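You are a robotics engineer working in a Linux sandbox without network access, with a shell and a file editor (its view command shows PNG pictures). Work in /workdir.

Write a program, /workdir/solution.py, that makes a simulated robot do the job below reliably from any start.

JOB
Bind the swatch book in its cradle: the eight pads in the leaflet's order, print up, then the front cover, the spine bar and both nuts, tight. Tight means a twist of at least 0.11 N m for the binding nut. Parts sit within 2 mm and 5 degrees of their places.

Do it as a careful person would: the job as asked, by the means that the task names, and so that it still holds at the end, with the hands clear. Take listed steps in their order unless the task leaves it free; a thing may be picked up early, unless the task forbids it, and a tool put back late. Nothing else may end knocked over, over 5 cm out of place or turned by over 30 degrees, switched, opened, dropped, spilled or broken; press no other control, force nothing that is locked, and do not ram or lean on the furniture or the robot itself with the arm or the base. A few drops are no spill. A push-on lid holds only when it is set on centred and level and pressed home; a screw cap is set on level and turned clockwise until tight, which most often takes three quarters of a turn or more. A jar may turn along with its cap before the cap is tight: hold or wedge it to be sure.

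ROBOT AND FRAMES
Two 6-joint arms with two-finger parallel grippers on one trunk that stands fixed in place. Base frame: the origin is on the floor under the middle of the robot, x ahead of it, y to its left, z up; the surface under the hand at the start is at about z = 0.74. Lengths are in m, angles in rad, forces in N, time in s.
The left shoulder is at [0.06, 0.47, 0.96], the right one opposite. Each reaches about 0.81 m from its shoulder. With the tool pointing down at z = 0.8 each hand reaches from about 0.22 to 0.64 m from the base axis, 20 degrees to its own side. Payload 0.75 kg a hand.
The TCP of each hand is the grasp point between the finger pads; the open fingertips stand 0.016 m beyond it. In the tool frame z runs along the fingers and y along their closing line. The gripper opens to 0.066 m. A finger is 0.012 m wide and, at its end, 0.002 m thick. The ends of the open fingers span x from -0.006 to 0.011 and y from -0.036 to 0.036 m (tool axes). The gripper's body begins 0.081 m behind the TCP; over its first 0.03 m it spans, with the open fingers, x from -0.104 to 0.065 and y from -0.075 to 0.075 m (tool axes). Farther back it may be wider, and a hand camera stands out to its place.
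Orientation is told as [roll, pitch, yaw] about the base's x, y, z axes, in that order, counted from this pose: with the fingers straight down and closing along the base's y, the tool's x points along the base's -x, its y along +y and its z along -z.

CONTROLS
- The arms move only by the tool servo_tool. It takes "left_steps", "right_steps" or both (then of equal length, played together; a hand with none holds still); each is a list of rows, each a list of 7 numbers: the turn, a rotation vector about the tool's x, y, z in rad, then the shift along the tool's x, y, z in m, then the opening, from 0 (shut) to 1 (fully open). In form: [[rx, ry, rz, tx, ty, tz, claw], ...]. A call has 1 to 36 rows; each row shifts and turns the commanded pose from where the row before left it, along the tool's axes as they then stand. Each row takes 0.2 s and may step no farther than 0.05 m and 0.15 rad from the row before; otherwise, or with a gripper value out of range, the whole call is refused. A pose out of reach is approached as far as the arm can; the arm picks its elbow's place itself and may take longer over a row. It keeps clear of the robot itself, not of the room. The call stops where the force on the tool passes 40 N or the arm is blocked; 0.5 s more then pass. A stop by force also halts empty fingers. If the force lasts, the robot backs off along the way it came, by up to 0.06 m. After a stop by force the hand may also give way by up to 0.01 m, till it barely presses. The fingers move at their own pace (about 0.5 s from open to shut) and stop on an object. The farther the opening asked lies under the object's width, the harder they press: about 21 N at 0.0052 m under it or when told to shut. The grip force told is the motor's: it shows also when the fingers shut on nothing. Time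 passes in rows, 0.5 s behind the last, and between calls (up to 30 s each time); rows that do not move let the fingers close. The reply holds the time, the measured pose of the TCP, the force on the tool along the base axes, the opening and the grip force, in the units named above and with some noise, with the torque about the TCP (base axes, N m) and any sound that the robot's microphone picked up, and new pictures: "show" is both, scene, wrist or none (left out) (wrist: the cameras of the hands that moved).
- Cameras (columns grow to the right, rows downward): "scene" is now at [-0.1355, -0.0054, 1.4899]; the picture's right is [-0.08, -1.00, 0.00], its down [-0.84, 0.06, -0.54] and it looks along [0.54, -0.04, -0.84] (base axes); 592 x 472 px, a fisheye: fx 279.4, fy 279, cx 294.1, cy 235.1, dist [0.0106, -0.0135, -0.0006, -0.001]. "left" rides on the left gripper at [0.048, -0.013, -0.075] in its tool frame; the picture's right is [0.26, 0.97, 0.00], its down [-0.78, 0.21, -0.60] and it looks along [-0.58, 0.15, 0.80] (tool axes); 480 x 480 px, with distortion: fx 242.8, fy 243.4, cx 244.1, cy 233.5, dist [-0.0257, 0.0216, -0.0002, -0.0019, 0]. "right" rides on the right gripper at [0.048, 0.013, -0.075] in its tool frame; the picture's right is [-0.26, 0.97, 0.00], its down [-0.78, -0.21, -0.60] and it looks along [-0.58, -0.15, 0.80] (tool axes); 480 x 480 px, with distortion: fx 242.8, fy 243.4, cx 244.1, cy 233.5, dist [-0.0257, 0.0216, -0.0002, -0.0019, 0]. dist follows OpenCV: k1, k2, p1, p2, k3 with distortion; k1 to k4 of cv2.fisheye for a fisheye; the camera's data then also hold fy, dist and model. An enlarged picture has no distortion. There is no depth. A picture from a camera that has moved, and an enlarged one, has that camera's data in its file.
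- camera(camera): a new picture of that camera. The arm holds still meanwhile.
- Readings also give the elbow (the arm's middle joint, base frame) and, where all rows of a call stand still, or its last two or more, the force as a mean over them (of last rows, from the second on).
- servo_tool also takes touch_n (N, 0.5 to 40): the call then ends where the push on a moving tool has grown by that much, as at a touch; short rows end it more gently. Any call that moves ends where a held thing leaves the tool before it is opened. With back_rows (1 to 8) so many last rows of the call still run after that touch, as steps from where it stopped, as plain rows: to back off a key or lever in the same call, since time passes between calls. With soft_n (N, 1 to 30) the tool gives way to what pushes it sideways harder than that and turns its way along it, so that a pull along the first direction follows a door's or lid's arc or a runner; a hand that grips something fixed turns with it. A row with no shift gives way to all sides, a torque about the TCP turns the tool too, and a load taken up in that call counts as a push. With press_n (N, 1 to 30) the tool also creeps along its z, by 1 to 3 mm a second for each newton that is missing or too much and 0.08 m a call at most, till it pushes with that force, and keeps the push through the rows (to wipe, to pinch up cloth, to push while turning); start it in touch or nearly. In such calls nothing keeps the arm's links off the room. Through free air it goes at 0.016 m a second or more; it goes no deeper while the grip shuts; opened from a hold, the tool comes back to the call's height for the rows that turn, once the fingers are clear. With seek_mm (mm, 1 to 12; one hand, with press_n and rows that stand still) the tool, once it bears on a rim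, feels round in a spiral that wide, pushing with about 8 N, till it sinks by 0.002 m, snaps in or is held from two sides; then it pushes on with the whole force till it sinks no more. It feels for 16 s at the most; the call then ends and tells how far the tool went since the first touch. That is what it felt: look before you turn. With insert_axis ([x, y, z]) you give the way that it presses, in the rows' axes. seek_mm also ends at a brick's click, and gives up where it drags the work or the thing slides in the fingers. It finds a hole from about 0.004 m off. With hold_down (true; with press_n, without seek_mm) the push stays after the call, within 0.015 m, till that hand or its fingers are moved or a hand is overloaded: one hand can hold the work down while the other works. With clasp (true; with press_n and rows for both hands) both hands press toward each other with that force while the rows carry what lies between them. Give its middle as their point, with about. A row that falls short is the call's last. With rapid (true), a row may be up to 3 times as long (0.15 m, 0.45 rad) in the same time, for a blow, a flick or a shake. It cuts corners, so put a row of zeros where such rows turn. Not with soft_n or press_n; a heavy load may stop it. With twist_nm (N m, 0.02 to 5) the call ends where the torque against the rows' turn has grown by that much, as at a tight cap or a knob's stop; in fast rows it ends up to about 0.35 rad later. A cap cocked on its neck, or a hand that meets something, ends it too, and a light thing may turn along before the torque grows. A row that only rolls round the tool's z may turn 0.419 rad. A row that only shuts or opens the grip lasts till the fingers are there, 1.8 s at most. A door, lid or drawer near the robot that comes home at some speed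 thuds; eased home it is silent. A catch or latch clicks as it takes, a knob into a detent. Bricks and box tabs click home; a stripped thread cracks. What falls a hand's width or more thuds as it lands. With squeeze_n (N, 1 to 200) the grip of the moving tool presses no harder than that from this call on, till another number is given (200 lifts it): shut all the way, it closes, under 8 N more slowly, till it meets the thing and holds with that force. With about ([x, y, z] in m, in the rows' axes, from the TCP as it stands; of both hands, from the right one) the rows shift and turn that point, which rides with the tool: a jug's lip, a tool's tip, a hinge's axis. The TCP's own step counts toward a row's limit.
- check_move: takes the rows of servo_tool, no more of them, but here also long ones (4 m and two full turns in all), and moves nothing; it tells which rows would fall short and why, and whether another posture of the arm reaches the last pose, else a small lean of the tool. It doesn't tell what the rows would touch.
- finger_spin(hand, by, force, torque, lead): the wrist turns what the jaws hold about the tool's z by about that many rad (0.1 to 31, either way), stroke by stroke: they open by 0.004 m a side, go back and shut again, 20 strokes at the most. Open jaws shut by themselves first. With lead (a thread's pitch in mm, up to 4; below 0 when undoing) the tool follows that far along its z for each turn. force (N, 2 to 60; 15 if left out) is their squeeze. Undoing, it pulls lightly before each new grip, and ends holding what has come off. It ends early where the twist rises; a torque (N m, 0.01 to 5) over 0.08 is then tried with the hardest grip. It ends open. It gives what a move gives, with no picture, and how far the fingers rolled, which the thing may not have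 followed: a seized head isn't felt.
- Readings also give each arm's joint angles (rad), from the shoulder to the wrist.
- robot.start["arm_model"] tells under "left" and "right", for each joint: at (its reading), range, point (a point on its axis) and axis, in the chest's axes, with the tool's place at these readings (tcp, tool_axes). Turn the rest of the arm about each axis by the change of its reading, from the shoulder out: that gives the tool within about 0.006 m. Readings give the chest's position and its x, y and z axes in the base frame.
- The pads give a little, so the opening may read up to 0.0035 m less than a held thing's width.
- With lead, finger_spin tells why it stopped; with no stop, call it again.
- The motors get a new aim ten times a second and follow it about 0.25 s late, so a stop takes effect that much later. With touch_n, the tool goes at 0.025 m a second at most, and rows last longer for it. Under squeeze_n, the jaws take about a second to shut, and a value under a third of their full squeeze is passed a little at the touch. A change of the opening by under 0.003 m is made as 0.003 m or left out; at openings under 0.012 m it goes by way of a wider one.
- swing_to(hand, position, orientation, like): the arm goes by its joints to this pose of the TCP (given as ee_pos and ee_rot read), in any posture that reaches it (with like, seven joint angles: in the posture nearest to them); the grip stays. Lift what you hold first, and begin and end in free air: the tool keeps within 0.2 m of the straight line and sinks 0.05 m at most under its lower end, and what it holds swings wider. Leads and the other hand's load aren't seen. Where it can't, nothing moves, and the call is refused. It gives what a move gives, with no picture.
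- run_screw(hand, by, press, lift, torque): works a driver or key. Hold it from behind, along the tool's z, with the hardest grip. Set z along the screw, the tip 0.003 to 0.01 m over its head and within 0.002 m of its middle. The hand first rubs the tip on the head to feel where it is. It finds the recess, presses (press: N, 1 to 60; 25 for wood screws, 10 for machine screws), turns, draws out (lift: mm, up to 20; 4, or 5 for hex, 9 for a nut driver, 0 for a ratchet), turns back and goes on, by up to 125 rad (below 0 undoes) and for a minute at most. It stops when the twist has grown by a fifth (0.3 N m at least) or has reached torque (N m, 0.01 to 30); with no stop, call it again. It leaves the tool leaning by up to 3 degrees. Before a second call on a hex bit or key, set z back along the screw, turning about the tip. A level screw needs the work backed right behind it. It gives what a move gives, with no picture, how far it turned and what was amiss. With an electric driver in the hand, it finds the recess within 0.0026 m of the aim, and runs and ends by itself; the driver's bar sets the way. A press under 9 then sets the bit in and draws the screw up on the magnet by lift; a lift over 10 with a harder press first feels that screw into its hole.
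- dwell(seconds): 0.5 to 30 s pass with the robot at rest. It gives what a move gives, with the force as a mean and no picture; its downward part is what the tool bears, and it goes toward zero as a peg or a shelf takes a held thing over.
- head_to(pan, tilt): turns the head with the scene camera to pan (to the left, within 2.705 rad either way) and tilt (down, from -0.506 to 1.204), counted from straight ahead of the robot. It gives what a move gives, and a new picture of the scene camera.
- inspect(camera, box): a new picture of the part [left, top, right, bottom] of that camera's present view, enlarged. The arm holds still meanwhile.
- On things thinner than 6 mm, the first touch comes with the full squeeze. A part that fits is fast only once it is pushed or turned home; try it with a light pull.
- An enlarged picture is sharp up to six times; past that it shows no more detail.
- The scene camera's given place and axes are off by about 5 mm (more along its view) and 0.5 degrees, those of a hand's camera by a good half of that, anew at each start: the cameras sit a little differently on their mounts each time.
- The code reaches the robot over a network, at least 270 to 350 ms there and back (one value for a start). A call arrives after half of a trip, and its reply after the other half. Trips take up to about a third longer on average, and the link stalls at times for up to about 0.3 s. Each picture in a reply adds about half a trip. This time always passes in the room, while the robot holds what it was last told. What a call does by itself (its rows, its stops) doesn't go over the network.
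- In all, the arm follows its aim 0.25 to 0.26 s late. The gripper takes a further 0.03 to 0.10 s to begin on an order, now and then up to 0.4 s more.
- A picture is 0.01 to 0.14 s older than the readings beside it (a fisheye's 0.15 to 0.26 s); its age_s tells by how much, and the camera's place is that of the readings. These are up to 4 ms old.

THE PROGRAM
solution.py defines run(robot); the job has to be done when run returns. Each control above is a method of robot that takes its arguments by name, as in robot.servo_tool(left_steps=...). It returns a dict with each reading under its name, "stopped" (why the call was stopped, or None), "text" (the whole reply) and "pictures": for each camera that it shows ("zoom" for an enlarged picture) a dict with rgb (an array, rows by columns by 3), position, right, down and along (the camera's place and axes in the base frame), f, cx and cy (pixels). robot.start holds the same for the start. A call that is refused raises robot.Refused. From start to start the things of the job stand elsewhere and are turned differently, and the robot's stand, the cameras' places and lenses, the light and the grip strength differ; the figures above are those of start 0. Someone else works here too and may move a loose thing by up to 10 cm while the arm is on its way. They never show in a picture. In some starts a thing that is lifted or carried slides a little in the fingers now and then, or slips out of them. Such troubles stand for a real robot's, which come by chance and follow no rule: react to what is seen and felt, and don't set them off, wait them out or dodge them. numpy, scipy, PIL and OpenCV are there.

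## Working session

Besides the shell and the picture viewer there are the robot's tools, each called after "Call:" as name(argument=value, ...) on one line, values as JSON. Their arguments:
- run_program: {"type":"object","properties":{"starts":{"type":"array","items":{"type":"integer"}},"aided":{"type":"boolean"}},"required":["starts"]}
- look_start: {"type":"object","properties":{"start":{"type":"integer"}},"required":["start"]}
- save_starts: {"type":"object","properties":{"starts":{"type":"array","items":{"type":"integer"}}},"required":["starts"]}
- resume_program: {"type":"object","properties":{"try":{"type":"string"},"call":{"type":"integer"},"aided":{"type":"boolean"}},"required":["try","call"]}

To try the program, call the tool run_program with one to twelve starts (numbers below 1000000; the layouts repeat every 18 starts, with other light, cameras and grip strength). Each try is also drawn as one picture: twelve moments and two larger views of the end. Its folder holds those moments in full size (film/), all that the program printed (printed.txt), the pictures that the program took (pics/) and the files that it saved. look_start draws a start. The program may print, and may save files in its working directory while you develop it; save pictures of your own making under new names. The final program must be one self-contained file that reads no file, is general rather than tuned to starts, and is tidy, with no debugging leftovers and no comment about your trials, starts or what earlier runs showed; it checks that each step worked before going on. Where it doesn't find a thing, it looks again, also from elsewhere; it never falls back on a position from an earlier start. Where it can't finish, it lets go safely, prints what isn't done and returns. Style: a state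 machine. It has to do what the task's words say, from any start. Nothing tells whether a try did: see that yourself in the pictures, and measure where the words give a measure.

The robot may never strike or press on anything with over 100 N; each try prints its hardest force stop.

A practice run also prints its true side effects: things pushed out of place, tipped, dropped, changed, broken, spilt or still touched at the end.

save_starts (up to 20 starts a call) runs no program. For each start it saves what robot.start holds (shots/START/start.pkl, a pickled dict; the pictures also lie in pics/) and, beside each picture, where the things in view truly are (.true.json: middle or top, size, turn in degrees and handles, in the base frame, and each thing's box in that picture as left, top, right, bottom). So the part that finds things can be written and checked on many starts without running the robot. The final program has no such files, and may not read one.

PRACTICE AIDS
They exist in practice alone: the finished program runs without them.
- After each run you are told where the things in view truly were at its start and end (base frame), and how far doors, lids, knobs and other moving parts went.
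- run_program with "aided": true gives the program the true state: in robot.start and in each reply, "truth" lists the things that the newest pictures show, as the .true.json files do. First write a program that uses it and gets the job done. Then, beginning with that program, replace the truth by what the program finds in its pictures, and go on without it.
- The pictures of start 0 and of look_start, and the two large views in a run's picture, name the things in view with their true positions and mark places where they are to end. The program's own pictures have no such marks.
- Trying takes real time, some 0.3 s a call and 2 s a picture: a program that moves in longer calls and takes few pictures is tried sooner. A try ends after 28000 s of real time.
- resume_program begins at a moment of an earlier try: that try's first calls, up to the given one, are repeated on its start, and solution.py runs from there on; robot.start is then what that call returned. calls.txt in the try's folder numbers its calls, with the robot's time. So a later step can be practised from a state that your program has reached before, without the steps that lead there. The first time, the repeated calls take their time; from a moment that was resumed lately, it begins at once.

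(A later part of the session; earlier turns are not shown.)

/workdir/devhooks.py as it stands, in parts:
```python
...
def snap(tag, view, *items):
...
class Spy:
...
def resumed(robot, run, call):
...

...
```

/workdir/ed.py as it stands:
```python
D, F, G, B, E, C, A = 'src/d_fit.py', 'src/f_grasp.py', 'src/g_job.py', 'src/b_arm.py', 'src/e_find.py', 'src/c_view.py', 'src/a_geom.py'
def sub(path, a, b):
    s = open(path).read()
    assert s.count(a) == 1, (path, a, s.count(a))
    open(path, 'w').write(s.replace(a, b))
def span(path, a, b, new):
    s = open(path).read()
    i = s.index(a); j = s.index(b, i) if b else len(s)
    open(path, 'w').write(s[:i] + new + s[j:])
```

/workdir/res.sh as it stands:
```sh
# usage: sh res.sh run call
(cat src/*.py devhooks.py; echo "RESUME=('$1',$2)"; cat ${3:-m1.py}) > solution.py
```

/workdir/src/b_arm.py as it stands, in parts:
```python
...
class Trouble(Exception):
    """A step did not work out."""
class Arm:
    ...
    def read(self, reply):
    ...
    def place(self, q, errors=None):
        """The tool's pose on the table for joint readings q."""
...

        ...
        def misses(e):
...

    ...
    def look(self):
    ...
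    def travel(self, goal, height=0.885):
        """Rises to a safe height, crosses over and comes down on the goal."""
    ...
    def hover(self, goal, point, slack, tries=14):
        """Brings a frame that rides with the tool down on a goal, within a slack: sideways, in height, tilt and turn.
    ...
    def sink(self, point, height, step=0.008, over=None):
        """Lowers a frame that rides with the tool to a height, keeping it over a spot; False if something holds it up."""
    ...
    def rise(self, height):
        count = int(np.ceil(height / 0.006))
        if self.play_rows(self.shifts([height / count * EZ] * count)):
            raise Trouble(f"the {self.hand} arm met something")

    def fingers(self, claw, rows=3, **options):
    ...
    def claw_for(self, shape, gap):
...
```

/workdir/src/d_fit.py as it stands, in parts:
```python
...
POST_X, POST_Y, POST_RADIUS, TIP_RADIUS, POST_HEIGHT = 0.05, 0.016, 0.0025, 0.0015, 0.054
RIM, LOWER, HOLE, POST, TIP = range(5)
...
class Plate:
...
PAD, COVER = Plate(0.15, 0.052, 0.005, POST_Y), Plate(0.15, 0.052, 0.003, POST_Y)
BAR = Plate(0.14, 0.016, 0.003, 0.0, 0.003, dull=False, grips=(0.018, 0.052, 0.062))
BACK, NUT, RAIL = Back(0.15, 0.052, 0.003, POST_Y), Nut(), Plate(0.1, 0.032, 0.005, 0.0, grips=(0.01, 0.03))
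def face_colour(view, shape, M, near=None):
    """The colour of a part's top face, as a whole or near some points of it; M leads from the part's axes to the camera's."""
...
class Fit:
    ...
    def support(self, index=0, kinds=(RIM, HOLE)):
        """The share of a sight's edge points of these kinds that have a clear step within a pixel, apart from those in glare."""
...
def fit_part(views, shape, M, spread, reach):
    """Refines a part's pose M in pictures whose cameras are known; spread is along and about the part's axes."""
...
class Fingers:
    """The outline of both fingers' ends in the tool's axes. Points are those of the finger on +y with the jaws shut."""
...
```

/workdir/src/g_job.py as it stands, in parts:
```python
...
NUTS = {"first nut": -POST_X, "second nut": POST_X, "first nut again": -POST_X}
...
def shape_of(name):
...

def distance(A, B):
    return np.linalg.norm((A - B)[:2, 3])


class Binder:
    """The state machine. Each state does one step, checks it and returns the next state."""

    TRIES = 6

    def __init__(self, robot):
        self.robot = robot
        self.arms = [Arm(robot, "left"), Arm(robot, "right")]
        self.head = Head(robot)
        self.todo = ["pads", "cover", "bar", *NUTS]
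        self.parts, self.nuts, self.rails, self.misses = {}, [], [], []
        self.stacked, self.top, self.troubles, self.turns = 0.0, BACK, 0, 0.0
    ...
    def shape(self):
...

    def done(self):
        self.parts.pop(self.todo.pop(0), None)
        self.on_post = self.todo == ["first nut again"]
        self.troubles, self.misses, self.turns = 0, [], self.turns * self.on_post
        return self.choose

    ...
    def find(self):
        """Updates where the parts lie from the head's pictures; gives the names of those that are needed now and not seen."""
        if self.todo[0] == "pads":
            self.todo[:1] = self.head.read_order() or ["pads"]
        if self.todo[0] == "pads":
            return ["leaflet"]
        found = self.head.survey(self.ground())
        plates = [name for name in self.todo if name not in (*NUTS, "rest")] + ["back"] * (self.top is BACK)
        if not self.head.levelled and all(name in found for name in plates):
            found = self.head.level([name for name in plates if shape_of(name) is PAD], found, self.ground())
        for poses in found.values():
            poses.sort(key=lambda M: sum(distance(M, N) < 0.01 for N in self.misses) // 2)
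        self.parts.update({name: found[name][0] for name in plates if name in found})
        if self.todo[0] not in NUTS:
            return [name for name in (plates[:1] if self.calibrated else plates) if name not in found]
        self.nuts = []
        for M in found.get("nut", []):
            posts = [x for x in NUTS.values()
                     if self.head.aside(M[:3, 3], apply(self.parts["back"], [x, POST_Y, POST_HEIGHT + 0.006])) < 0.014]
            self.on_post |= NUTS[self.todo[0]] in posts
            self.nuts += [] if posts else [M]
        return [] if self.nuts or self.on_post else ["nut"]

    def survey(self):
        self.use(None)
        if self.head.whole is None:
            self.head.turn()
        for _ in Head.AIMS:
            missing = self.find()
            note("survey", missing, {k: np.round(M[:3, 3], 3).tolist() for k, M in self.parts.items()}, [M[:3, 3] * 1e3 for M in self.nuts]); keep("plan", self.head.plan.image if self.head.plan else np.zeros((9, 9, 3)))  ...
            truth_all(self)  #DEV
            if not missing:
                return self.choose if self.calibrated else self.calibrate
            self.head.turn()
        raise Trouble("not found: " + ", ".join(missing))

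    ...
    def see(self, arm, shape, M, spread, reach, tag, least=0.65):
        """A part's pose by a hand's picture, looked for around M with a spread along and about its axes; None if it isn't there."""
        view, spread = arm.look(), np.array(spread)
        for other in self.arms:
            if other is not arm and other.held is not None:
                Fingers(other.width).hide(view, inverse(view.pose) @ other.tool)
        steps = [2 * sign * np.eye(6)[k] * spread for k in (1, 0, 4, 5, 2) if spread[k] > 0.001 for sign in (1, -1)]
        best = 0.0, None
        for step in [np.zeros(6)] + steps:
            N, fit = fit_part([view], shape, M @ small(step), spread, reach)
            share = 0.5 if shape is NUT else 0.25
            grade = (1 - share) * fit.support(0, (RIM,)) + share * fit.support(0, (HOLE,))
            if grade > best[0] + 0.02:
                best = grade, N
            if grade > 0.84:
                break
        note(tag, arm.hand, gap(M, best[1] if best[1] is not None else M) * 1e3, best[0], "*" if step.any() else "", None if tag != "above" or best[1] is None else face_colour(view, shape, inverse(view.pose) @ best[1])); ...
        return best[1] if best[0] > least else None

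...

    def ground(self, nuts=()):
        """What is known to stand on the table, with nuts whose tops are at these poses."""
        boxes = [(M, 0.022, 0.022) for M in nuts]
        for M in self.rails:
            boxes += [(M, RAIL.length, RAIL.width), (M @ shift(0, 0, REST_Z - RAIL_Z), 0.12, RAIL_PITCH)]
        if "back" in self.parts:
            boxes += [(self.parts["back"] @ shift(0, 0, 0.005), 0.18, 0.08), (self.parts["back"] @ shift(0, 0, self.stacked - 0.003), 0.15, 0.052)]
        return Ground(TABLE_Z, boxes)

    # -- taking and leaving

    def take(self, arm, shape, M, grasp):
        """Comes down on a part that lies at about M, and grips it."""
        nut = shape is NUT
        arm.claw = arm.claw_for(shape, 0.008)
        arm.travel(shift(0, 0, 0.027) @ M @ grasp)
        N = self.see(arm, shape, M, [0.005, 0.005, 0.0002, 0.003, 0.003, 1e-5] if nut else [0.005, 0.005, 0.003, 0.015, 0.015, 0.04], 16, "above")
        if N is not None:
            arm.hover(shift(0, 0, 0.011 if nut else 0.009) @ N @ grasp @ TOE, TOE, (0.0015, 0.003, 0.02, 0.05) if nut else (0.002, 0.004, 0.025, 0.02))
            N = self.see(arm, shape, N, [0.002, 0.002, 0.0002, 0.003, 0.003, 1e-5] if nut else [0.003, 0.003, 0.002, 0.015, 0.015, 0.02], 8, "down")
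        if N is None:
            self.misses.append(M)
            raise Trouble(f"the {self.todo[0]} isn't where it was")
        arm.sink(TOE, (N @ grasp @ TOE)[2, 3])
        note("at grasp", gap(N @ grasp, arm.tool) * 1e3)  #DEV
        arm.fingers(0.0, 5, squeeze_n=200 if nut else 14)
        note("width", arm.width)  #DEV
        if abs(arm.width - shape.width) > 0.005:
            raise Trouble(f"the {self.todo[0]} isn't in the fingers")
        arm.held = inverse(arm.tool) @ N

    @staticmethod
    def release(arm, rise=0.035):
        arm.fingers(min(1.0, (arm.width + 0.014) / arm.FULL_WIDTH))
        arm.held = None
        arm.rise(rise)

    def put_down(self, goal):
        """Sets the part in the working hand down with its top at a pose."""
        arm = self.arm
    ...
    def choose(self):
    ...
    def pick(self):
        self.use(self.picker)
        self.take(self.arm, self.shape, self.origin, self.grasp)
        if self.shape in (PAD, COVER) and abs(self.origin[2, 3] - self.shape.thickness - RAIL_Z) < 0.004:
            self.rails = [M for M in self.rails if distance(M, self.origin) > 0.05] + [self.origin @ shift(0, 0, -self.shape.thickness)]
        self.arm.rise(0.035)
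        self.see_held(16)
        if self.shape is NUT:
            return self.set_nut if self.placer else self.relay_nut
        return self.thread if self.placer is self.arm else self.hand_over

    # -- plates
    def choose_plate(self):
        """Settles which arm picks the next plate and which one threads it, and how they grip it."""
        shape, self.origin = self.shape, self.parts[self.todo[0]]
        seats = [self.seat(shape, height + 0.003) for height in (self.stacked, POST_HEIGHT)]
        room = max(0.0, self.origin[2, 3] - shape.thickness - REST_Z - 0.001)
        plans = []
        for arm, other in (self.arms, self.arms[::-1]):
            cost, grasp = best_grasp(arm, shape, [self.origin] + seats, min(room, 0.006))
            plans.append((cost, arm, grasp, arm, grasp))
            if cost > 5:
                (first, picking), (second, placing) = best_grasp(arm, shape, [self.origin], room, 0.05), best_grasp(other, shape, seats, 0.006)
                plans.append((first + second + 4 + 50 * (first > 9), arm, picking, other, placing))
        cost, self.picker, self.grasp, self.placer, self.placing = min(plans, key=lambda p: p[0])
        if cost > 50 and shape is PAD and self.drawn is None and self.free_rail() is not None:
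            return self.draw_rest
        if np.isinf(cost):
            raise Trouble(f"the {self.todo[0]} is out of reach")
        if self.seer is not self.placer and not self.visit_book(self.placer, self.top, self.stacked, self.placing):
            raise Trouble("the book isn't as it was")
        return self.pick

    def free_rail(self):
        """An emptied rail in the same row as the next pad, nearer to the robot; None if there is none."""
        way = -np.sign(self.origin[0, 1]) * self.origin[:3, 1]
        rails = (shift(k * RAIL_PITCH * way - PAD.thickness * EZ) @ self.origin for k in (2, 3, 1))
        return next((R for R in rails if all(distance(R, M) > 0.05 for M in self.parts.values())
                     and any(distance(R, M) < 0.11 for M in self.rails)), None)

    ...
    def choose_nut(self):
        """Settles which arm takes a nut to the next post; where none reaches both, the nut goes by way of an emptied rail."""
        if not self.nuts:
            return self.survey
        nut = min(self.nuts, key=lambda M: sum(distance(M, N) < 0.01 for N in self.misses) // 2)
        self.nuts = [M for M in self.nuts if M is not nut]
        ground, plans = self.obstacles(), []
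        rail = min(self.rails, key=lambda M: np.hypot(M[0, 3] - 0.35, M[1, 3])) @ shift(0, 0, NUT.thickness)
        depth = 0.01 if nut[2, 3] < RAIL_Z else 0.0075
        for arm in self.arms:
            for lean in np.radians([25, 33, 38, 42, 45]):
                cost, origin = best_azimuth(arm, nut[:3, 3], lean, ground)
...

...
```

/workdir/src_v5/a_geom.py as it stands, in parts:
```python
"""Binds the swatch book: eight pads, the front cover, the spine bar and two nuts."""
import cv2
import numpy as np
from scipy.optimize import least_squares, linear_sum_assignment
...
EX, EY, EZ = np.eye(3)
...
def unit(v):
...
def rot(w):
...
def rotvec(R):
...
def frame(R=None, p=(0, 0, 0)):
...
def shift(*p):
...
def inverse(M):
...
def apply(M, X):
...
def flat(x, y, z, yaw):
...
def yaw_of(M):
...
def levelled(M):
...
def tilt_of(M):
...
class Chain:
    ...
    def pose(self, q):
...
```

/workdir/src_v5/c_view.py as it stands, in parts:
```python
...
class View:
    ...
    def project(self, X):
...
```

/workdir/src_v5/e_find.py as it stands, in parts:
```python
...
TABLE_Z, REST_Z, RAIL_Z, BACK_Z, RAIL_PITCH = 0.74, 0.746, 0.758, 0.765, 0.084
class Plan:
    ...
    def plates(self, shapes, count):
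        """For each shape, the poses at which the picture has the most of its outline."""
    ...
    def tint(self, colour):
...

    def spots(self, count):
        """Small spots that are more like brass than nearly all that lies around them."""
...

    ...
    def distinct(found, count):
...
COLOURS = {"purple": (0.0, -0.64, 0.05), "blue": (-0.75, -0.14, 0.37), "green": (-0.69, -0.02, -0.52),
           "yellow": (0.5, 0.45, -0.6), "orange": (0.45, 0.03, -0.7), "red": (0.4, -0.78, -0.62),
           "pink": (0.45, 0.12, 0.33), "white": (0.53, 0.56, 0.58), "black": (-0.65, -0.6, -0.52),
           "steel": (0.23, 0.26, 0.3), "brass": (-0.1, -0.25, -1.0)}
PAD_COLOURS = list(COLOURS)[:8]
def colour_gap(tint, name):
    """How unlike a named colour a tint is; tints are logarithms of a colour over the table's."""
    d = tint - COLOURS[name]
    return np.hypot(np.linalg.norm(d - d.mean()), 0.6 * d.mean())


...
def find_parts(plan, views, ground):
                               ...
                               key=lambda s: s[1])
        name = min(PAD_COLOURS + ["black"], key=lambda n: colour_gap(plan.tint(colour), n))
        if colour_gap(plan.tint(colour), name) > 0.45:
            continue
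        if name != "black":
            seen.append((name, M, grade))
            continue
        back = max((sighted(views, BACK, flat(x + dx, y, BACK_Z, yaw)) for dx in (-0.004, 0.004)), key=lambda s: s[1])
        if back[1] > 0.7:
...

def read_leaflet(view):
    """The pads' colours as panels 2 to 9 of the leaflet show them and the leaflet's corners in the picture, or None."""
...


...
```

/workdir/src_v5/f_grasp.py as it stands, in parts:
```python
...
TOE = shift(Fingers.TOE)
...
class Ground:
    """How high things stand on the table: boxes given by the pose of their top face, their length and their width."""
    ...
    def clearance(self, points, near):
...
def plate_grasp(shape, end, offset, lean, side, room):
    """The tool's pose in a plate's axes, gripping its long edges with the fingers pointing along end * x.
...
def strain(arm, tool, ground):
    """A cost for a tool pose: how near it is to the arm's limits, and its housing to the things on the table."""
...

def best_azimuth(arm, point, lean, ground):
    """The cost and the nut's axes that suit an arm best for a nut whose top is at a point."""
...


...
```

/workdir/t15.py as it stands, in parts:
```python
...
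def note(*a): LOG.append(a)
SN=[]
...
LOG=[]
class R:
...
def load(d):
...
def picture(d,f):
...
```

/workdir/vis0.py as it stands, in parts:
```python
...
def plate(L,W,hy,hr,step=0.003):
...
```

```bash
cd /workdir; cat > e23.py <<'EOF'
from ed import *
sub(E, '''def read_leaflet(view):''', '''def find_stray(plan, views, shape, name):
    """The pose of a plate that may lie at any height and tilted, or None."""
    if shape is BAR:
        places = plan.plates([BAR], 5)[0]
    else:
        outlines = [Plate(shape.length, share * shape.width, 0, 0) for share in (1.0, 0.8, 0.6, 1.15)]
        places = [p for found in plan.plates(outlines, 30) for p in found if plan.name(plan.colour(flat(*p[:2], 0, p[2]))) == name]
        places = plan.distinct([(-k, *p) for k, p in enumerate(places)], 4)
    best = 0.7, None
    for x, y, yaw in places:
        M = flat(x, y, plan.z, yaw)
        view = min(views, key=lambda v: np.linalg.norm(v.project(M[:3, 3]) - v.centre))
        across = unit(np.cross(view.pose[:3, 3] - M[:3, 3], M[:3, 0])) @ M[:3, :3]
        for pitch, roll, turn in product((0, 0.2, -0.2), (0, 0.25, -0.25, 0.5, -0.5), (0, np.pi)[:2 - (shape is BAR)]):
            guess = M @ frame(rot(pitch * across) @ rot(roll * EX) @ rot(turn * EZ))
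            N, fit = fit_part([view], shape, guess, np.array([0.02, 0.02, 0.02, 0.15, 0.1, 0.06]), 12)
            grade = 0.6 * fit.support(0, (RIM,)) + 0.4 * fit.support(0, (HOLE,)) - 0.1 * tilt_of(N)
            grade -= 20 * max(0.0, TABLE_Z - 0.003 - apply(N, shape.hull)[:, 2].min())
            if grade > best[0]:
                best = grade, N
    note("stray", name, len(places), best[0], None if best[1] is None else (best[1][:3, 3] * 1e3, np.degrees(rotvec(levelled(best[1])[:3, :3].T @ best[1][:3, :3])), np.degrees(yaw_of(best[1]))))  #DEV
    if best[1] is not None: snap("stray", min(views, key=lambda v: np.linalg.norm(v.project(best[1][:3, 3]) - v.centre)), (shape, best[1]))  #DEV
    return best[1]


def read_leaflet(view):''')
sub(E, '''    def spots(self, count):''', '''    def colour(self, M):
        """The colour along the middle of a plate."""
        cells = np.round((apply(M, PAD.face * [0.9, 0.6, 1])[:, :2] - self.low) / self.cell).astype(int)
        return np.median(self.image[tuple(np.clip(cells, 0, np.array(self.known.shape) - 1).T)], axis=0)

    def name(self, colour):
        """The pad or cover that has a colour, or None."""
        gaps = {name: colour_gap(self.tint(colour), name) for name in PAD_COLOURS + ["cover"]}
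        return min(gaps, key=gaps.get) if min(gaps.values()) < 0.45 else None

    def spots(self, count):''')
sub(E, '''        name = min(PAD_COLOURS + ["black"], key=lambda n: colour_gap(plan.tint(colour), n))
        if colour_gap(plan.tint(colour), name) > 0.45:
            continue
        if name != "black":
            seen.append((name, M, grade))
            continue
''', '''        name = plan.name(colour)
        if name != "cover":
            seen += [(name, M, grade)] * (name is not None)
            continue
''')
sub(E, '"black": (-0.65, -0.6, -0.52),\n           "steel": (0.23, 0.26, 0.3), "brass"', '"cover": (-0.65, -0.6, -0.52),\n           "brass"')
sub(A, "import cv2\n", "from itertools import product\n\nimport cv2\n")
EOF
PYTHONPATH=. python3 e23.py; grep -n '"black"\|"steel"' src/*.py
cat > t19.py <<'EOF'
# replay of a survey and the stray finder
import sys,time; args=sys.argv[1:]; sys.argv=['x','src']
s=open('t15.py').read().split("if __name__")[0]; exec(s)
class R2:
    def __init__(s,d,P,c): s.d,s.P,s.c=d,P,c
    def nxt(s):
        s.c=min(k for k in s.P if k>s.c); return picture(s.d,s.P[s.c])
    def inspect(s,**k): return {'pictures':{'zoom':s.nxt()}}
    def head_to(s,**k): return {'pictures':{'scene':s.nxt()}}
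for a in args:
    run,ck=a.split(':'); d='runs/'+run; ck=int(ck); P,Q=load(d); r=R2(d,P,ck)
    b,_=resumed(r,run,ck); b.head.whole.rgb=np.zeros((472,592,3))
    for k in range(3):
        b.head.survey(b.ground()); LOG.clear(); t=time.time()
        M=find_stray(b.head.plan,b.head.views,b.shape,b.todo[0]); print(a,*LOG[0],round(time.time()-t,1))
        b.head.turn()
for k,im in enumerate(SN): cv2.imwrite('tmp/s%d.jpg'%k,im[...,::-1])
EOF
python3 t19.py 044_start81:190 044_start88:181 044_start85:343; grep -i "orange" runs/044_start81/printed.txt | tail -2
```

```text
044_start81:190 stray orange 4 0.9588541842044623 (array([367.59, 182.54, 758.41]), array([-23.56,   0.8 ,   0.17]), np.float64(-88.02062911590231)) 3.3
044_start81:190 stray orange 4 0.7 None 2.1
044_start81:190 stray orange 4 0.9590242849149615 (array([367.94, 179.99, 758.6 ]), array([-23.46,   0.84,   0.17]), np.float64(-87.99140730010038)) 3.6
044_start88:181 stray yellow 4 0.7 None 2.4
044_start88:181 stray yellow 4 0.9691927579467594 (array([341.76, -88.25, 755.13]), array([17.63, -0.91,  0.14]), np.float64(-93.20120573369942)) 3.0
044_start88:181 stray yellow 4 0.7 None 2.2
044_start85:343 stray white 1 0.7 None 2.2
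044_start85:343 stray white 1 0.7 None 2.0
044_start85:343 stray white 1 0.7 None 2.1
In survey: not found: orange
Not done: orange, red, pink, white, cover, bar, first nut, second nut, first nut again
```

```bash
cd /workdir; cat > t20.py <<'EOF'
exec(open('t19.py').read().split("for a in args")[0])
ims=[]
for a,skip in (('044_start81:190',1),('044_start88:181',0),('044_start85:343',0)):
    run,ck=a.split(':'); d='runs/'+run; ck=int(ck); P,Q=load(d); r=R2(d,P,ck)
    b,_=resumed(r,run,ck); b.head.whole.rgb=np.zeros((472,592,3))
    print([ (c,P[c]) for c in sorted(P) if c>ck][:9])
    for k in range(skip): b.head.survey(b.ground()); b.head.turn()
    b.head.survey(b.ground()); plan=b.head.plan; shape=b.shape; name=b.todo[0]
    outlines = [Plate(shape.length, share * shape.width, 0, 0) for share in (1.0, 0.8, 0.6, 1.15)]
    for found in plan.plates(outlines, 30):
        print([np.round(p,3).tolist() for p in found if plan.name(plan.colour(flat(*p[:2], 0, p[2]))) == name])
    ims.append(plan.image)
cv2.imwrite('tmp/a.jpg',np.vstack(ims)[...,::-1])
EOF
python3 t20.py
```

```text
[(192, '228_zoom.png'), (193, '229_zoom.png'), (194, '230_zoom.png'), (195, '231_scene.png'), (196, '232_zoom.png'), (197, '233_zoom.png'), (198, '234_zoom.png'), (199, '235_scene.png'), (200, '236_zoom.png')]
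[[0.354, 0.182, -1.518], [0.374, 0.185, -1.518], [0.516, -0.012, -1.571], [0.376, 0.015, -1.833], [0.516, 0.01, -1.571], [0.354, 0.113, -1.885], [0.365, 0.158, -1.885], [0.334, 0.184, -1.728]]
[[0.362, 0.182, -1.571], [0.362, 0.162, -1.571], [0.34, 0.182, -1.78], [0.374, 0.179, -1.833], [0.339, 0.169, -1.152], [0.462, 0.194, -1.571], [0.556, 0.208, -1.571], [0.468, -0.18, -1.78]]
[[0.362, 0.184, -1.571], [0.364, 0.162, -1.571], [0.343, 0.186, -1.78], [0.374, 0.179, -1.78], [0.516, 0.029, -1.361]]
[[0.352, 0.186, -1.571], [0.374, 0.184, -1.571], [0.385, 0.009, -1.833], [0.44, 0.204, -1.571], [0.367, 0.158, -1.885], [0.374, 0.204, -1.571]]
[(183, '217_zoom.png'), (184, '218_zoom.png'), (185, '219_zoom.png'), (186, '220_scene.png'), (187, '221_zoom.png'), (188, '222_zoom.png'), (189, '223_zoom.png'), (190, '224_scene.png'), (191, '225_zoom.png')]
[[0.338, -0.085, -1.623], [0.352, -0.088, -1.361]]
[[0.348, -0.088, -1.571]]
[[0.348, -0.087, -1.623], [0.316, -0.085, -1.623]]
[[0.338, -0.086, -1.571], [0.341, -0.059, -1.623]]
[(345, '389_zoom.png'), (346, '390_zoom.png'), (347, '391_zoom.png'), (348, '392_scene.png'), (349, '393_zoom.png'), (350, '394_zoom.png'), (351, '395_zoom.png'), (352, '396_scene.png'), (353, '397_zoom.png')]
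[]
[]
[]
[[0.582, -0.019, -1.833]][ WARN:0@24.541] global loadsave.cpp:1063 imwrite_ Unsupported depth image for selected encoder is fallbacked to CV_8U.
```

View /workdir/tmp/a.jpg

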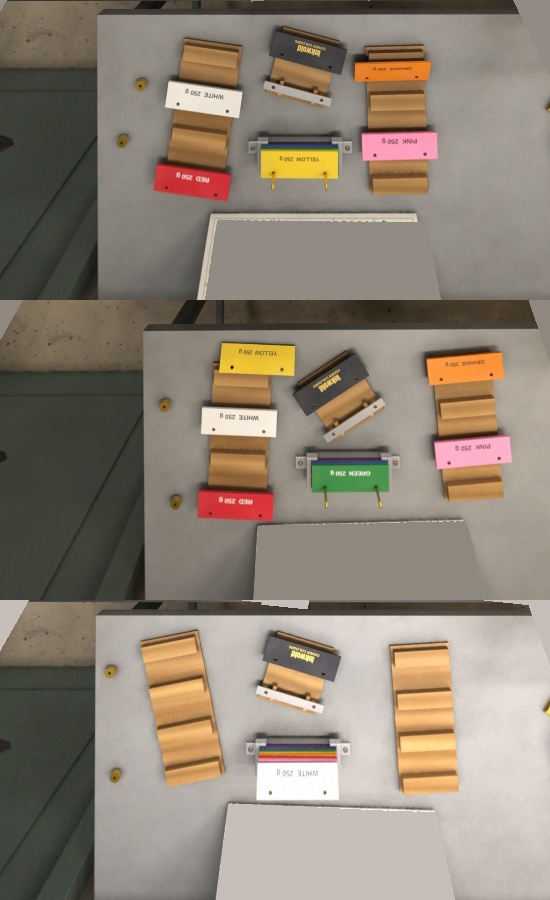

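```bash
cd /workdir; cat > e24.py <<'EOF'
from ed import *
span(E, "    def colour(self, M):", "    def spots(", '''    def patches(self, name, count):
        """The poses of patches of about a plate's length that are more like a named colour than what lies around them."""
        gaps, found = colour_gap(self.tint(self.image), name), []
        for level in np.arange(0.1, 0.5, 0.03):
            mask = cv2.morphologyEx(((gaps < level) & self.known).astype(np.uint8), cv2.MORPH_OPEN, np.ones((4, 4)))
            for outline in cv2.findContours(mask, cv2.RETR_EXTERNAL, cv2.CHAIN_APPROX_SIMPLE)[0]:
                corners = self.low + self.cell * (cv2.boxPoints(cv2.minAreaRect(outline))[:, ::-1] - 0.5)
                width, length = sorted(corners[[0, 2]] - corners[1], key=np.linalg.norm)
                if 0.12 < np.linalg.norm(length) < 0.18 and 0.015 < np.linalg.norm(width) < 0.085:
                    fill = cv2.contourArea(outline) * self.cell ** 2 / np.linalg.norm(length) / np.linalg.norm(width)
                    found.append((fill - 0.3 * level, *corners.mean(0), np.arctan2(length[1], length[0])))
        return self.distinct(found, count)

    def spots(''')
s=open(E).read().replace("    def spots(    def spots(","    def spots("); open(E,'w').write(s)
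sub(E, '''    d = tint - COLOURS[name]
    return np.hypot(np.linalg.norm(d - d.mean()), 0.6 * d.mean())''', '''    d = tint - COLOURS[name]
    return np.hypot(np.linalg.norm(d - d.mean(-1, keepdims=True), axis=-1), 0.6 * d.mean(-1))''')
sub(E, '''        name = plan.name(colour)
        if name != "cover":
            seen += [(name, M, grade)] * (name is not None)
            continue
''', '''        name = min(PAD_COLOURS + ["cover"], key=lambda n: colour_gap(plan.tint(colour), n))
        if colour_gap(plan.tint(colour), name) > 0.45:
            continue
        if name != "cover":
            seen.append((name, M, grade))
            continue
''')
span(E, "    if shape is BAR:\n        places", "    best = 0.7, None", '''    places = plan.plates([BAR], 5)[0] if shape is BAR else plan.patches(name, 3)
''')
EOF
PYTHONPATH=. python3 e24.py; python3 t19.py 044_start81:190 044_start88:181 044_start85:343
```

```text
044_start81:190 stray orange 2 0.9681238173274163 (array([543.72,  -2.36, 769.41]), array([ 1.89,  0.06, -0.  ]), np.float64(-90.37682618211835)) 0.6
044_start81:190 stray orange 2 0.7 None 0.1
044_start81:190 stray orange 2 0.9681466487493284 (array([542.89,  -5.12, 771.45]), array([ 1.86,  0.27, -0.  ]), np.float64(-90.22789912847006)) 0.6
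044_start88:181 stray yellow 2 0.9995519328058808 (array([355.3 , 328.67, 764.79]), array([-0.22,  0.14,  0.  ]), np.float64(-84.61661207769896)) 0.4
044_start88:181 stray yellow 2 0.9695953607172051 (array([339.31, -86.68, 758.32]), array([16.32, -6.09,  0.87]), np.float64(-95.90478434203256)) 0.3
044_start88:181 stray yellow 2 0.9994506528852938 (array([355.9 , 330.34, 766.5 ]), array([-0.21,  0.23,  0.  ]), np.float64(-84.60516103831253)) 0.4
044_start85:343 stray white 2 0.7391730318057969 (array([567.28,  -2.22, 786.32]), array([-12.87,   2.88,   0.32]), np.float64(-88.34784905537114)) 0.6
044_start85:343 stray white 1 0.7 None 0.1
044_start85:343 stray white 3 0.7839949908922915 (array([568.72,  -4.61, 783.62]), array([-13.54,   5.53,   0.66]), np.float64(-88.52974062837161)) 0.3
```

```bash
cd /workdir; cat > t20.py <<'EOF'
exec(open('t19.py').read().split("for a in args")[0])
ims=[]
for a,skip in (('044_start81:190',0),('044_start88:181',0),('044_start85:343',0)):
    run,ck=a.split(':'); d='runs/'+run; ck=int(ck); P,Q=load(d); r=R2(d,P,ck)
    b,_=resumed(r,run,ck); b.head.whole.rgb=np.zeros((472,592,3))
    b.head.survey(b.ground()); plan=b.head.plan; shape=b.shape; name=b.todo[0]
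    g=colour_gap(plan.tint(plan.image),name)
    print(name,plan.patches(name,3), b.head.views[0].rgb.shape, b.head.views[0].focal)
    ims.append(cv2.applyColorMap(np.clip(g*400,0,255).astype(np.uint8),cv2.COLORMAP_JET)[:230,90:])
    if '85' in a: big=b.head.views[1].rgb[...,::-1]
l=np.vstack(ims); cv2.imwrite('tmp/a.jpg',np.hstack([l,cv2.resize(big,(690,690))]))
EOF
python3 t20.py
```

```text
orange [(np.float64(0.5490000259876251), np.float64(-0.002999967336654641), np.float64(-1.5707963267948966)), (np.float64(0.3648513567447662), np.float64(0.18305442631244662), np.float64(-1.5413931187662557))] (592, 592, 3) [982.7 982.7]
yellow [(np.float64(0.33887700296938417), np.float64(-0.08507503420114515), np.float64(1.530817653828517)), (np.float64(0.3584917981922626), np.float64(0.33059012293815615), np.float64(-1.4801364755872928))] (592, 592, 3) [985.8 985.8]
white [(np.float64(0.5830000203847885), np.float64(-0.003999954462051369), np.float64(-1.5707963267948966)), (np.float64(0.5428153176605701), np.float64(0.12920395433902743), np.float64(-0.33563828397361123))] (592, 592, 3) [985.8 985.8]
```

View /workdir/tmp/a.jpg

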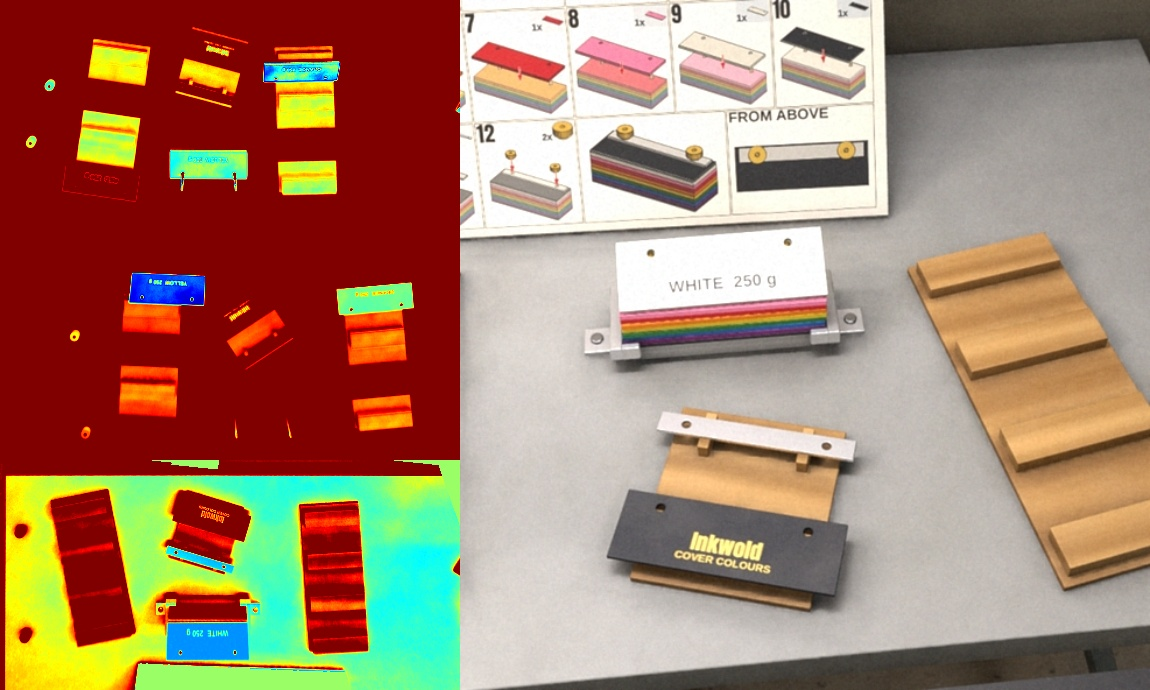

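```bash
cd /workdir; cat > e25.py <<'EOF'
from ed import *
sub(E, '''        name = min(PAD_COLOURS + ["cover"], key=lambda n: colour_gap(plan.tint(colour), n))
        if colour_gap(plan.tint(colour), name) > 0.45:
            continue
        if name != "cover":
            seen.append((name, M, grade))
            continue
''', '''        name = plan.name(colour)
        if name != "cover":
            seen += [(name, M, grade)] * (name is not None)
            continue
''')
sub(E, '''    def patches(self''', '''    def name(self, colour):
        """The pad or cover that has a colour, or None."""
        gap, name = min((colour_gap(self.tint(colour), name), name) for name in PAD_COLOURS + ["cover"])
        return name if gap < 0.45 else None

    def patches(self''')
sub(E, '''        view = min(views, key=lambda v: np.linalg.norm(v.project(M[:3, 3]) - v.centre))
''', '''        view = min(views, key=lambda v: np.abs(v.project(M[:3, 3]) - np.array(v.rgb.shape[1::-1]) / 2).max())
        colour = face_colour(view, shape, inverse(view.pose) @ M)
        if colour is None or shape.dull and plan.name(colour) != name:
            continue
''')
sub(E, "snap(\"stray\", min(views, key=lambda v: np.linalg.norm(v.project(best[1][:3, 3]) - v.centre))", "snap(\"stray\", min(views, key=lambda v: np.abs(v.project(best[1][:3, 3]) - 296).max())")
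EOF
PYTHONPATH=. python3 e25.py; python3 t19.py 044_start81:190 044_start88:181 044_start85:343
```

```text
044_start81:190 stray orange 2 0.9588743089929389 (array([367.62, 182.55, 758.36]), array([-23.55,   0.81,   0.17]), np.float64(-88.00805594960794)) 0.3
044_start81:190 stray orange 2 0.9586471439128551 (array([365.81, 184.12, 759.  ]), array([-23.68,   0.89,   0.19]), np.float64(-87.94810051176277)) 0.3
044_start81:190 stray orange 2 0.959060798478514 (array([367.98, 180.02, 758.53]), array([-23.44,   0.84,   0.17]), np.float64(-87.99326008574482)) 0.3
044_start88:181 stray yellow 2 0.9644839561724499 (array([341.73, -86.59, 755.31]), array([20.35,  0.23, -0.04]), np.float64(-92.36484254254574)) 0.3
044_start88:181 stray yellow 2 0.9643555531067987 (array([341.72, -88.66, 754.25]), array([20.42, -0.11,  0.02]), np.float64(-92.50689740171765)) 0.3
044_start88:181 stray yellow 2 0.9643721320749526 (array([343.26, -84.52, 755.75]), array([20.4 ,  0.75, -0.13]), np.float64(-92.09230115868272)) 0.3
044_start85:343 stray white 2 0.8797568236063822 (array([526.43,  -6.04, 819.07]), array([27.97,  0.26, -0.06]), np.float64(-89.46751239747505)) 0.3
044_start85:343 stray white 1 0.9227619340875274 (array([527.98,  -2.24, 817.45]), array([27.88,  0.6 , -0.15]), np.float64(-89.23779020585305)) 0.3
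044_start85:343 stray white 3 0.7654867354342004 (array([526.57,  -9.46, 817.96]), array([23.4 ,  1.33, -0.28]), np.float64(-88.41160891284561)) 0.3
```

```bash
cd /workdir; cat > e26.py <<'EOF'
from ed import *
sub(F, '''def best_azimuth(''', '''def crowding(tool, width, ground):
    """A cost for how deep the fingers would stick in other things, when nearly shut on a width and when open."""
    outline = np.linspace([Fingers.TOE, Fingers.TOP], [Fingers.HEEL, Fingers.BACK], 8).reshape(-1, 3)
    cost = 0.0
    for gap, allowed in ((0.002, 0.0015), (0.009, 0.004)):
        points = apply(tool, np.vstack([Fingers(width + 2 * gap).corners(outline, side) for side in (1, -1)]))
        cost += (max(0.0, -ground.clearance(points, 0.002) - allowed) / allowed) ** 2
    return min(cost, 10 + np.sqrt(cost))


def stray_grasp(arm, shape, M, places, ground):
    """The cost, the grasp and the place that suit an arm best to take a fallen plate to one of some level places."""
    options = []
    for end, offset, lean, side, room in product((1, -1), (0.0, 0.018, *shape.grips), (12, 22, 30, 38, 46), (0, 5, -5, 10, -10), (0.0, 0.02)):
        grasp = plate_grasp(shape, end, offset, np.radians(lean), np.radians(side), room)
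        if grasp is not None:
            cost = (side / 5) ** 2 + ((offset - 0.03) / 0.03) ** 2 + ((lean - 30) / 15) ** 2 + (room == 0)
            options.append((cost + crowding(M @ grasp, shape.width, ground), grasp))
    best = np.inf, None, None
    for cost, grasp in sorted(options, key=lambda o: o[0]):
        if cost >= best[0]:
            break
        cost += strain(arm, M @ grasp, ground)
        for N in places if cost < best[0] else ():
            total = cost + strain(arm, N @ grasp, ground) + np.linalg.norm(M - N) + 10 * max(0.0, N[0, 3] - 0.5)
            best = min(best, (total, grasp, N), key=lambda b: b[0])
    return best


def best_azimuth(''')
span(G, "    def ground(self", "    # -- taking and leaving", '''    def ground(self, nuts=(), plates=()):
        """What is known to stand on the table, with nuts whose tops are at some poses and some plates that still lie on their rails."""
        boxes = [(M, 0.022, 0.022) for M in nuts] + [(self.parts[name], shape_of(name).length, shape_of(name).width) for name in plates]
        for M in self.rails + [self.parts[name] @ shift(0, 0, -shape_of(name).thickness) for name in plates]:
            boxes += [(M, RAIL.length, RAIL.width), (M @ shift(0, 0, REST_Z - RAIL_Z), 0.12, RAIL_PITCH)]
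        if "back" in self.parts:
            book = self.parts["back"]
            boxes += [(book @ shift(0, 0, 0.005), 0.18, 0.08), (book @ shift(0, 0, self.stacked - 0.003 * (self.top is BAR)), 0.15, 0.052)]
            boxes += [(book @ shift(x, POST_Y, POST_HEIGHT), 0.004, 0.004) for x in (-POST_X, POST_X) if plates]
        return Ground(TABLE_Z, boxes)

''')
EOF
PYTHONPATH=. python3 e26.py
cat > t21.py <<'EOF'
import sys,time; args=sys.argv[1:]; sys.argv=['x','src']
exec(open('t15.py').read().split("if __name__")[0])
res={}
for run in args:
    cks=sorted(int(os.path.basename(f)[:4]) for f in glob.glob(f'runs/{run}/dev/*.ckpt'))
    for ck in cks:
        b,st=resumed(R(),run,ck)
        if st.__name__!='thread' and st.__name__!='hand_over' or b.shape is not PAD or b.drawn: continue
        name=b.todo[0]; M0=b.origin; plates=[n for n in b.todo[1:] if n in b.parts]; g=b.ground(plates=plates)
        places=[Rr@shift(0,0,.005) for Rr in b.rails]; out=[]
        for tag,M in (('far-down',M0@shift(0,.020,-.002)@frame(rot(-.41*EX))),('near-down',M0@shift(0,-.020,-.002)@frame(rot(.41*EX)))):
            t=time.time(); c=min((stray_grasp(a,PAD,M,places,g) for a in b.arms),key=lambda p:p[0])
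            gr=c[1]; out.append('%s %.1f'%(tag,c[0])+('' if gr is None else ' off %.0f lean %.0f side %.0f cr %.1f'%(abs((gr@TOE)[0,3])*1e3,np.degrees(np.arcsin(abs(gr[0,2]))),np.degrees(np.arcsin(gr[2,1])),crowding(M@gr,.052,g))))
        print(run[4:],name,M0[:2,3].round(2),*out,'%.1fs'%(time.time()-t),sep=' | ')
EOF
python3 t21.py 044_start73 044_start77 044_start83
```

```text
start73 | purple | [ 0.49 -0.18] | far-down 5.2 off 30 lean 38 side 5 cr 3.4 | near-down 4.6 off 30 lean 38 side -5 cr 2.7 | 0.9s
start73 | blue | [0.43 0.25] | far-down 5.6 off 30 lean 38 side -5 cr 3.7 | near-down 4.5 off 30 lean 22 side -5 cr 2.6 | 0.8s
start73 | green | [0.6  0.27] | far-down 6.0 off 50 lean 38 side -5 cr 0.0 | near-down 3.2 off 30 lean 30 side 5 cr 1.6 | 0.9s
start73 | yellow | [ 0.32 -0.18] | far-down 5.8 off 30 lean 38 side 5 cr 4.0 | near-down 1.1 off 30 lean 30 side 0 cr 0.5 | 0.7s
start73 | orange | [0.35 0.23] | far-down 1.2 off 30 lean 30 side 0 cr 0.6 | near-down 1.1 off 30 lean 30 side 0 cr 0.5 | 0.8s
start73 | red | [ 0.57 -0.19] | far-down 3.9 off 50 lean 38 side 5 cr 0.0 | near-down 1.5 off 30 lean 38 side 0 cr 0.6 | 0.9s
start73 | pink | [0.51 0.26] | far-down 1.2 off 30 lean 30 side 0 cr 0.6 | near-down 1.4 off 30 lean 22 side -0 cr 0.6 | 0.9s
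start73 | white | [ 0.4  -0.18] | far-down 1.6 off 30 lean 30 side 0 cr 0.0 | near-down 1.1 off 30 lean 30 side 0 cr 0.6 | 0.7s
start77 | purple | [ 0.54 -0.22] | far-down 8.3 off 30 lean 38 side 10 cr 1.3 | near-down 4.3 off 30 lean 30 side -5 cr 2.3 | 0.9s
start77 | blue | [0.46 0.22] | far-down 5.2 off 30 lean 38 side -5 cr 3.3 | near-down 4.5 off 30 lean 22 side -5 cr 2.7 | 0.9s
start77 | green | [0.63 0.21] | far-down inf | near-down 3.4 off 30 lean 30 side 5 cr 1.8 | 0.9s
start77 | yellow | [ 0.38 -0.24] | far-down 5.4 off 30 lean 38 side 5 cr 3.5 | near-down 1.1 off 30 lean 30 side 0 cr 0.5 | 0.9s
start77 | orange | [0.37 0.23] | far-down 1.2 off 30 lean 30 side 0 cr 0.6 | near-down 1.1 off 30 lean 30 side 0 cr 0.5 | 0.8s
start77 | red | [ 0.63 -0.21] | far-down inf | near-down 1.5 off 30 lean 30 side 0 cr 0.9 | 0.9s
start77 | pink | [0.54 0.22] | far-down 4.3 off 40 lean 38 side -5 cr 0.0 | near-down 1.2 off 30 lean 30 side 0 cr 0.6 | 0.9s
start77 | white | [ 0.46 -0.23] | far-down 1.1 off 30 lean 30 side 0 cr 0.5 | near-down 1.2 off 30 lean 30 side 0 cr 0.6 | 0.9s
start83 | purple | [ 0.59 -0.26] | far-down inf | near-down 7.1 off 30 lean 38 side -5 cr 3.0 | 1.1s
start83 | blue | [0.49 0.19] | far-down 10.0 off 18 lean 38 side -10 cr 1.8 | near-down 5.0 off 30 lean 38 side 5 cr 3.2 | 0.8s
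start83 | blue | [0.49 0.19] | far-down 10.0 off 18 lean 38 side -10 cr 1.8 | near-down 5.0 off 30 lean 38 side 5 cr 3.2 | 0.8s
start83 | yellow | [ 0.42 -0.28] | far-down 5.6 off 30 lean 38 side 5 cr 3.7 | near-down 1.1 off 30 lean 30 side 0 cr 0.5 | 1.0s
start83 | orange | [0.41 0.22] | far-down 1.3 off 30 lean 30 side 0 cr 0.7 | near-down 1.1 off 30 lean 30 side 0 cr 0.5 | 0.9s
start83 | orange | [0.41 0.22] | far-down 1.3 off 30 lean 30 side 0 cr 0.7 | near-down 1.1 off 30 lean 30 side 0 cr 0.5 | 0.9s
start83 | pink | [0.56 0.15] | far-down inf | near-down 1.2 off 30 lean 30 side 0 cr 0.6 | 0.9s
start83 | pink | [0.56 0.15] | far-down inf | near-down 1.2 off 30 lean 30 side 0 cr 0.6 | 0.9s
start83 | white | [ 0.51 -0.27] | far-down 1.6 off 30 lean 30 side 5 cr 0.0 | near-down 1.2 off 30 lean 30 side 0 cr 0.6 | 0.9s
```

```bash
cd /workdir; cat > e27.py <<'EOF'
from ed import *
sub(F, "(12, 22, 30, 38, 46), (0, 5, -5, 10, -10), (0.0, 0.02)):", "(12, 22, 30, 38, 46), range(-24, 25, 6), (0.0, 0.04)):")
sub(F, "cost = (side / 5) ** 2 + ((offset - 0.03) / 0.03) ** 2", "cost = (side / 6) ** 2 + ((offset - 0.03) / 0.03) ** 2")
EOF
PYTHONPATH=. python3 e27.py; python3 t21.py 044_start77 044_start83 044_start86 044_start89| grep -E "\[ ?0.(5[5-9]|6)"
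```

```text
start77 | green | [0.63 0.21] | far-down inf | near-down 3.8 off 30 lean 22 side 6 cr 1.9 | 1.5s
start77 | red | [ 0.63 -0.21] | far-down inf | near-down 1.5 off 30 lean 30 side 0 cr 0.9 | 1.5s
start83 | purple | [ 0.59 -0.26] | far-down 20.2 off 58 lean 30 side 18 cr 0.9 | near-down 7.0 off 30 lean 38 side -6 cr 2.4 | 1.7s
start83 | pink | [0.56 0.15] | far-down inf | near-down 1.2 off 30 lean 30 side 0 cr 0.6 | 1.2s
start83 | pink | [0.56 0.15] | far-down inf | near-down 1.2 off 30 lean 30 side 0 cr 0.6 | 1.2s
start86 | green | [0.56 0.16] | far-down 22.0 off 66 lean 30 side -24 cr 0.0 | near-down 3.8 off 30 lean 22 side 6 cr 1.9 | 1.4s
start86 | red | [ 0.59 -0.22] | far-down 6.4 off 40 lean 38 side 12 cr 0.0 | near-down 1.4 off 30 lean 38 side 0 cr 0.5 | 1.3s
start89 | green | [0.58 0.2 ] | far-down 3.6 off 50 lean 38 side -6 cr 0.0 | near-down 4.6 off 30 lean 38 side 6 cr 2.7 | 1.4s
start89 | red | [ 0.55 -0.23] | far-down 6.2 off 30 lean 38 side 12 cr 0.0 | near-down 1.6 off 30 lean 30 side -6 cr 0.0 | 1.4s
```

```bash
cd /workdir; cat > e28.py <<'EOF'
from ed import *
sub(F, "(12, 22, 30, 38, 46), range", "(12, 22, 30, 38, 44, 50), range")
sub(G, '''        for poses in found.values():
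            poses.sort(key=lambda M: sum(distance(M, N) < 0.01 for N in self.misses) // 2)
        self.parts.update({name: found[name][0] for name in plates if name in found})
        if self.todo[0] not in NUTS:
            return [name for name in (plates[:1] if self.calibrated else plates) if name not in found]
''', '''        for poses in found.values():
            poses.sort(key=lambda M: self.missed(M) // 2)
        needed = plates[:1] if self.calibrated else plates
        for name in needed:
            if self.head.levelled and name != "back" and (name not in found or self.missed(found[name][0])):
                stray = find_stray(self.head.plan, self.head.views, shape_of(name), name)
                found.update({} if stray is None else {name: [stray]})
        self.parts.update({name: found[name][0] for name in plates if name in found})
        if self.todo[0] not in NUTS:
            return [name for name in needed if name not in found]
''')
sub(G, '''    def done(self):''', '''    def missed(self, M):
        """How often the present part wasn't got at a place."""
        return sum(distance(M, N) < 0.01 for N in self.misses)

    def done(self):''')
sub(G, "nut = min(self.nuts, key=lambda M: sum(distance(M, N) < 0.01 for N in self.misses) // 2)", "nut = min(self.nuts, key=lambda M: self.missed(M) // 2)")
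sub(G, '''        if self.head.whole is None:
            self.head.turn()
''', '''        if self.head.whole is None or len(self.misses) > 1:
            self.head.turn()
''')
sub(G, '''def distance(A, B):
    return np.linalg.norm((A - B)[:2, 3])
''', '''def distance(A, B):
    return np.linalg.norm((A - B)[:2, 3])


def on_rail(shape, M):
    return tilt_of(M) < 0.06 and abs(M[2, 3] - shape.thickness - RAIL_Z) < 0.005
''')
sub(G, "for k in (1, 0, 4, 5, 2) if spread", "for k in (1, 0, 4, 5, 2, 3) if spread")
span(G, "    def take(self", "    @staticmethod", '''    def take(self, arm, shape, M, grasp):
        """Comes down on a part that lies at about M, and grips it."""
        nut, fallen = shape is NUT, self.placer is None and shape is not NUT
        arm.claw = arm.claw_for(shape, 0.008)
        arm.travel(shift(0, 0, 0.027) @ M @ grasp)
        spread = [0.005, 0.005, 0.0002, 0.003, 0.003, 1e-5] if nut else [0.005, 0.005, 0.003, 0.015, 0.015, 0.04]
        N = self.see(arm, shape, M, [0.006, 0.006, 0.005, 0.08, 0.04, 0.04] if fallen else spread, 16, "above")
        if N is not None:
            arm.hover(shift(0, 0, 0.011 if nut else 0.009) @ N @ grasp @ TOE, TOE, (0.0015, 0.003, 0.02, 0.05) if nut else (0.002, 0.004, 0.025, 0.02))
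            N = self.see(arm, shape, N, [0.002, 0.002, 0.0002, 0.003, 0.003, 1e-5] if nut else [0.003, 0.003, 0.002, 0.015, 0.015, 0.02], 8, "down")
        if N is None:
            self.misses.append(M)
            raise Trouble(f"the {self.todo[0]} isn't where it was")
        if not arm.sink(TOE, (N @ grasp @ TOE)[2, 3]) and fallen:
            arm.rise(-0.005)  # so that the fingertip stays on the ground while the slanted jaws shut
        note("at grasp", gap(N @ grasp, arm.tool) * 1e3)  #DEV
        arm.fingers(0.0, 5, squeeze_n=200 if nut else 14)
        note("width", arm.width); fallen and snap("gripped", arm.look(), (shape, N))  #DEV
        if abs(arm.width - shape.width) > 0.005:
            self.misses.append(M)
            raise Trouble(f"the {self.todo[0]} isn't in the fingers")
        arm.held = inverse(arm.tool) @ N

''')
sub(B, "        count = int(np.ceil(height / 0.006))", "        count = int(np.ceil(abs(height) / 0.006))")
sub(G, '''        if self.shape in (PAD, COVER) and abs(self.origin[2, 3] - self.shape.thickness - RAIL_Z) < 0.004:
            self.rails = [M for M in self.rails if distance(M, self.origin) > 0.05] + [self.origin @ shift(0, 0, -self.shape.thickness)]
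''', '''        if self.shape in (PAD, COVER) and on_rail(self.shape, self.origin) and all(distance(M, self.origin) > 0.06 for M in self.rails):
            self.rails.append(levelled(self.origin) @ shift(0, 0, -self.shape.thickness))
''')
sub(G, '''        return self.thread if self.placer is self.arm else self.hand_over
''', '''        if self.placer is None:
            return self.relay_plate
        return self.thread if self.placer is self.arm else self.hand_over
''')
sub(G, '''        shape, self.origin = self.shape, self.parts[self.todo[0]]
        seats''', '''        shape, self.origin = self.shape, self.parts[self.todo[0]]
        if self.rails and (self.missed(self.origin) or not on_rail(shape, self.origin)):
            return self.choose_stray
        seats''')
sub(G, '''    def free_rail(self):''', '''    def choose_stray(self):
        """Settles how a plate that has fallen gets back on an emptied rail."""
        shape, others = self.shape, [name for name in self.todo[1:] if name in self.parts]
        places = [M @ shift(0, 0, shape.thickness) @ flat(0, 0, 0, turn) for M in self.rails for turn in (0, np.pi)[:1 + (shape is BAR)]]
        plans = [(*stray_grasp(arm, shape, self.origin, places, self.ground(plates=others)), arm) for arm in self.arms]
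        cost, self.grasp, self.placing, self.picker = min(plans, key=lambda p: p[0])
        self.placer = self.seer = None
        if np.isinf(cost):
            raise Trouble(f"the {self.todo[0]} has fallen out of reach")
        note("stray plan", cost, self.picker.hand, (self.grasp @ TOE)[:3, 3] * 1e3, np.degrees(np.arcsin([self.grasp[0, 2], self.grasp[2, 1]])), self.placing[:3, 3] * 1e3)  #DEV
        return self.pick

    def relay_plate(self):
        self.put_down(self.placing)
        self.misses, self.troubles = [], self.troubles + 1
        return self.survey if self.troubles < self.TRIES else self.give_up

    def free_rail(self):''')
sub(G, "TRIES = 6", "TRIES = 8")
EOF
PYTHONPATH=. python3 e28.py
cat > m4.py <<'EOF'

def run(robot):
    b,state=resumed(Spy(robot),*RESUME)
    n=len(b.todo); choose=Binder.choose
    Binder.choose=lambda s: None if len(s.todo)<n else choose(s)
    b.run(state)
EOF
sh res.sh 044_start81 190 m4.py
```

```text
(no output)
```

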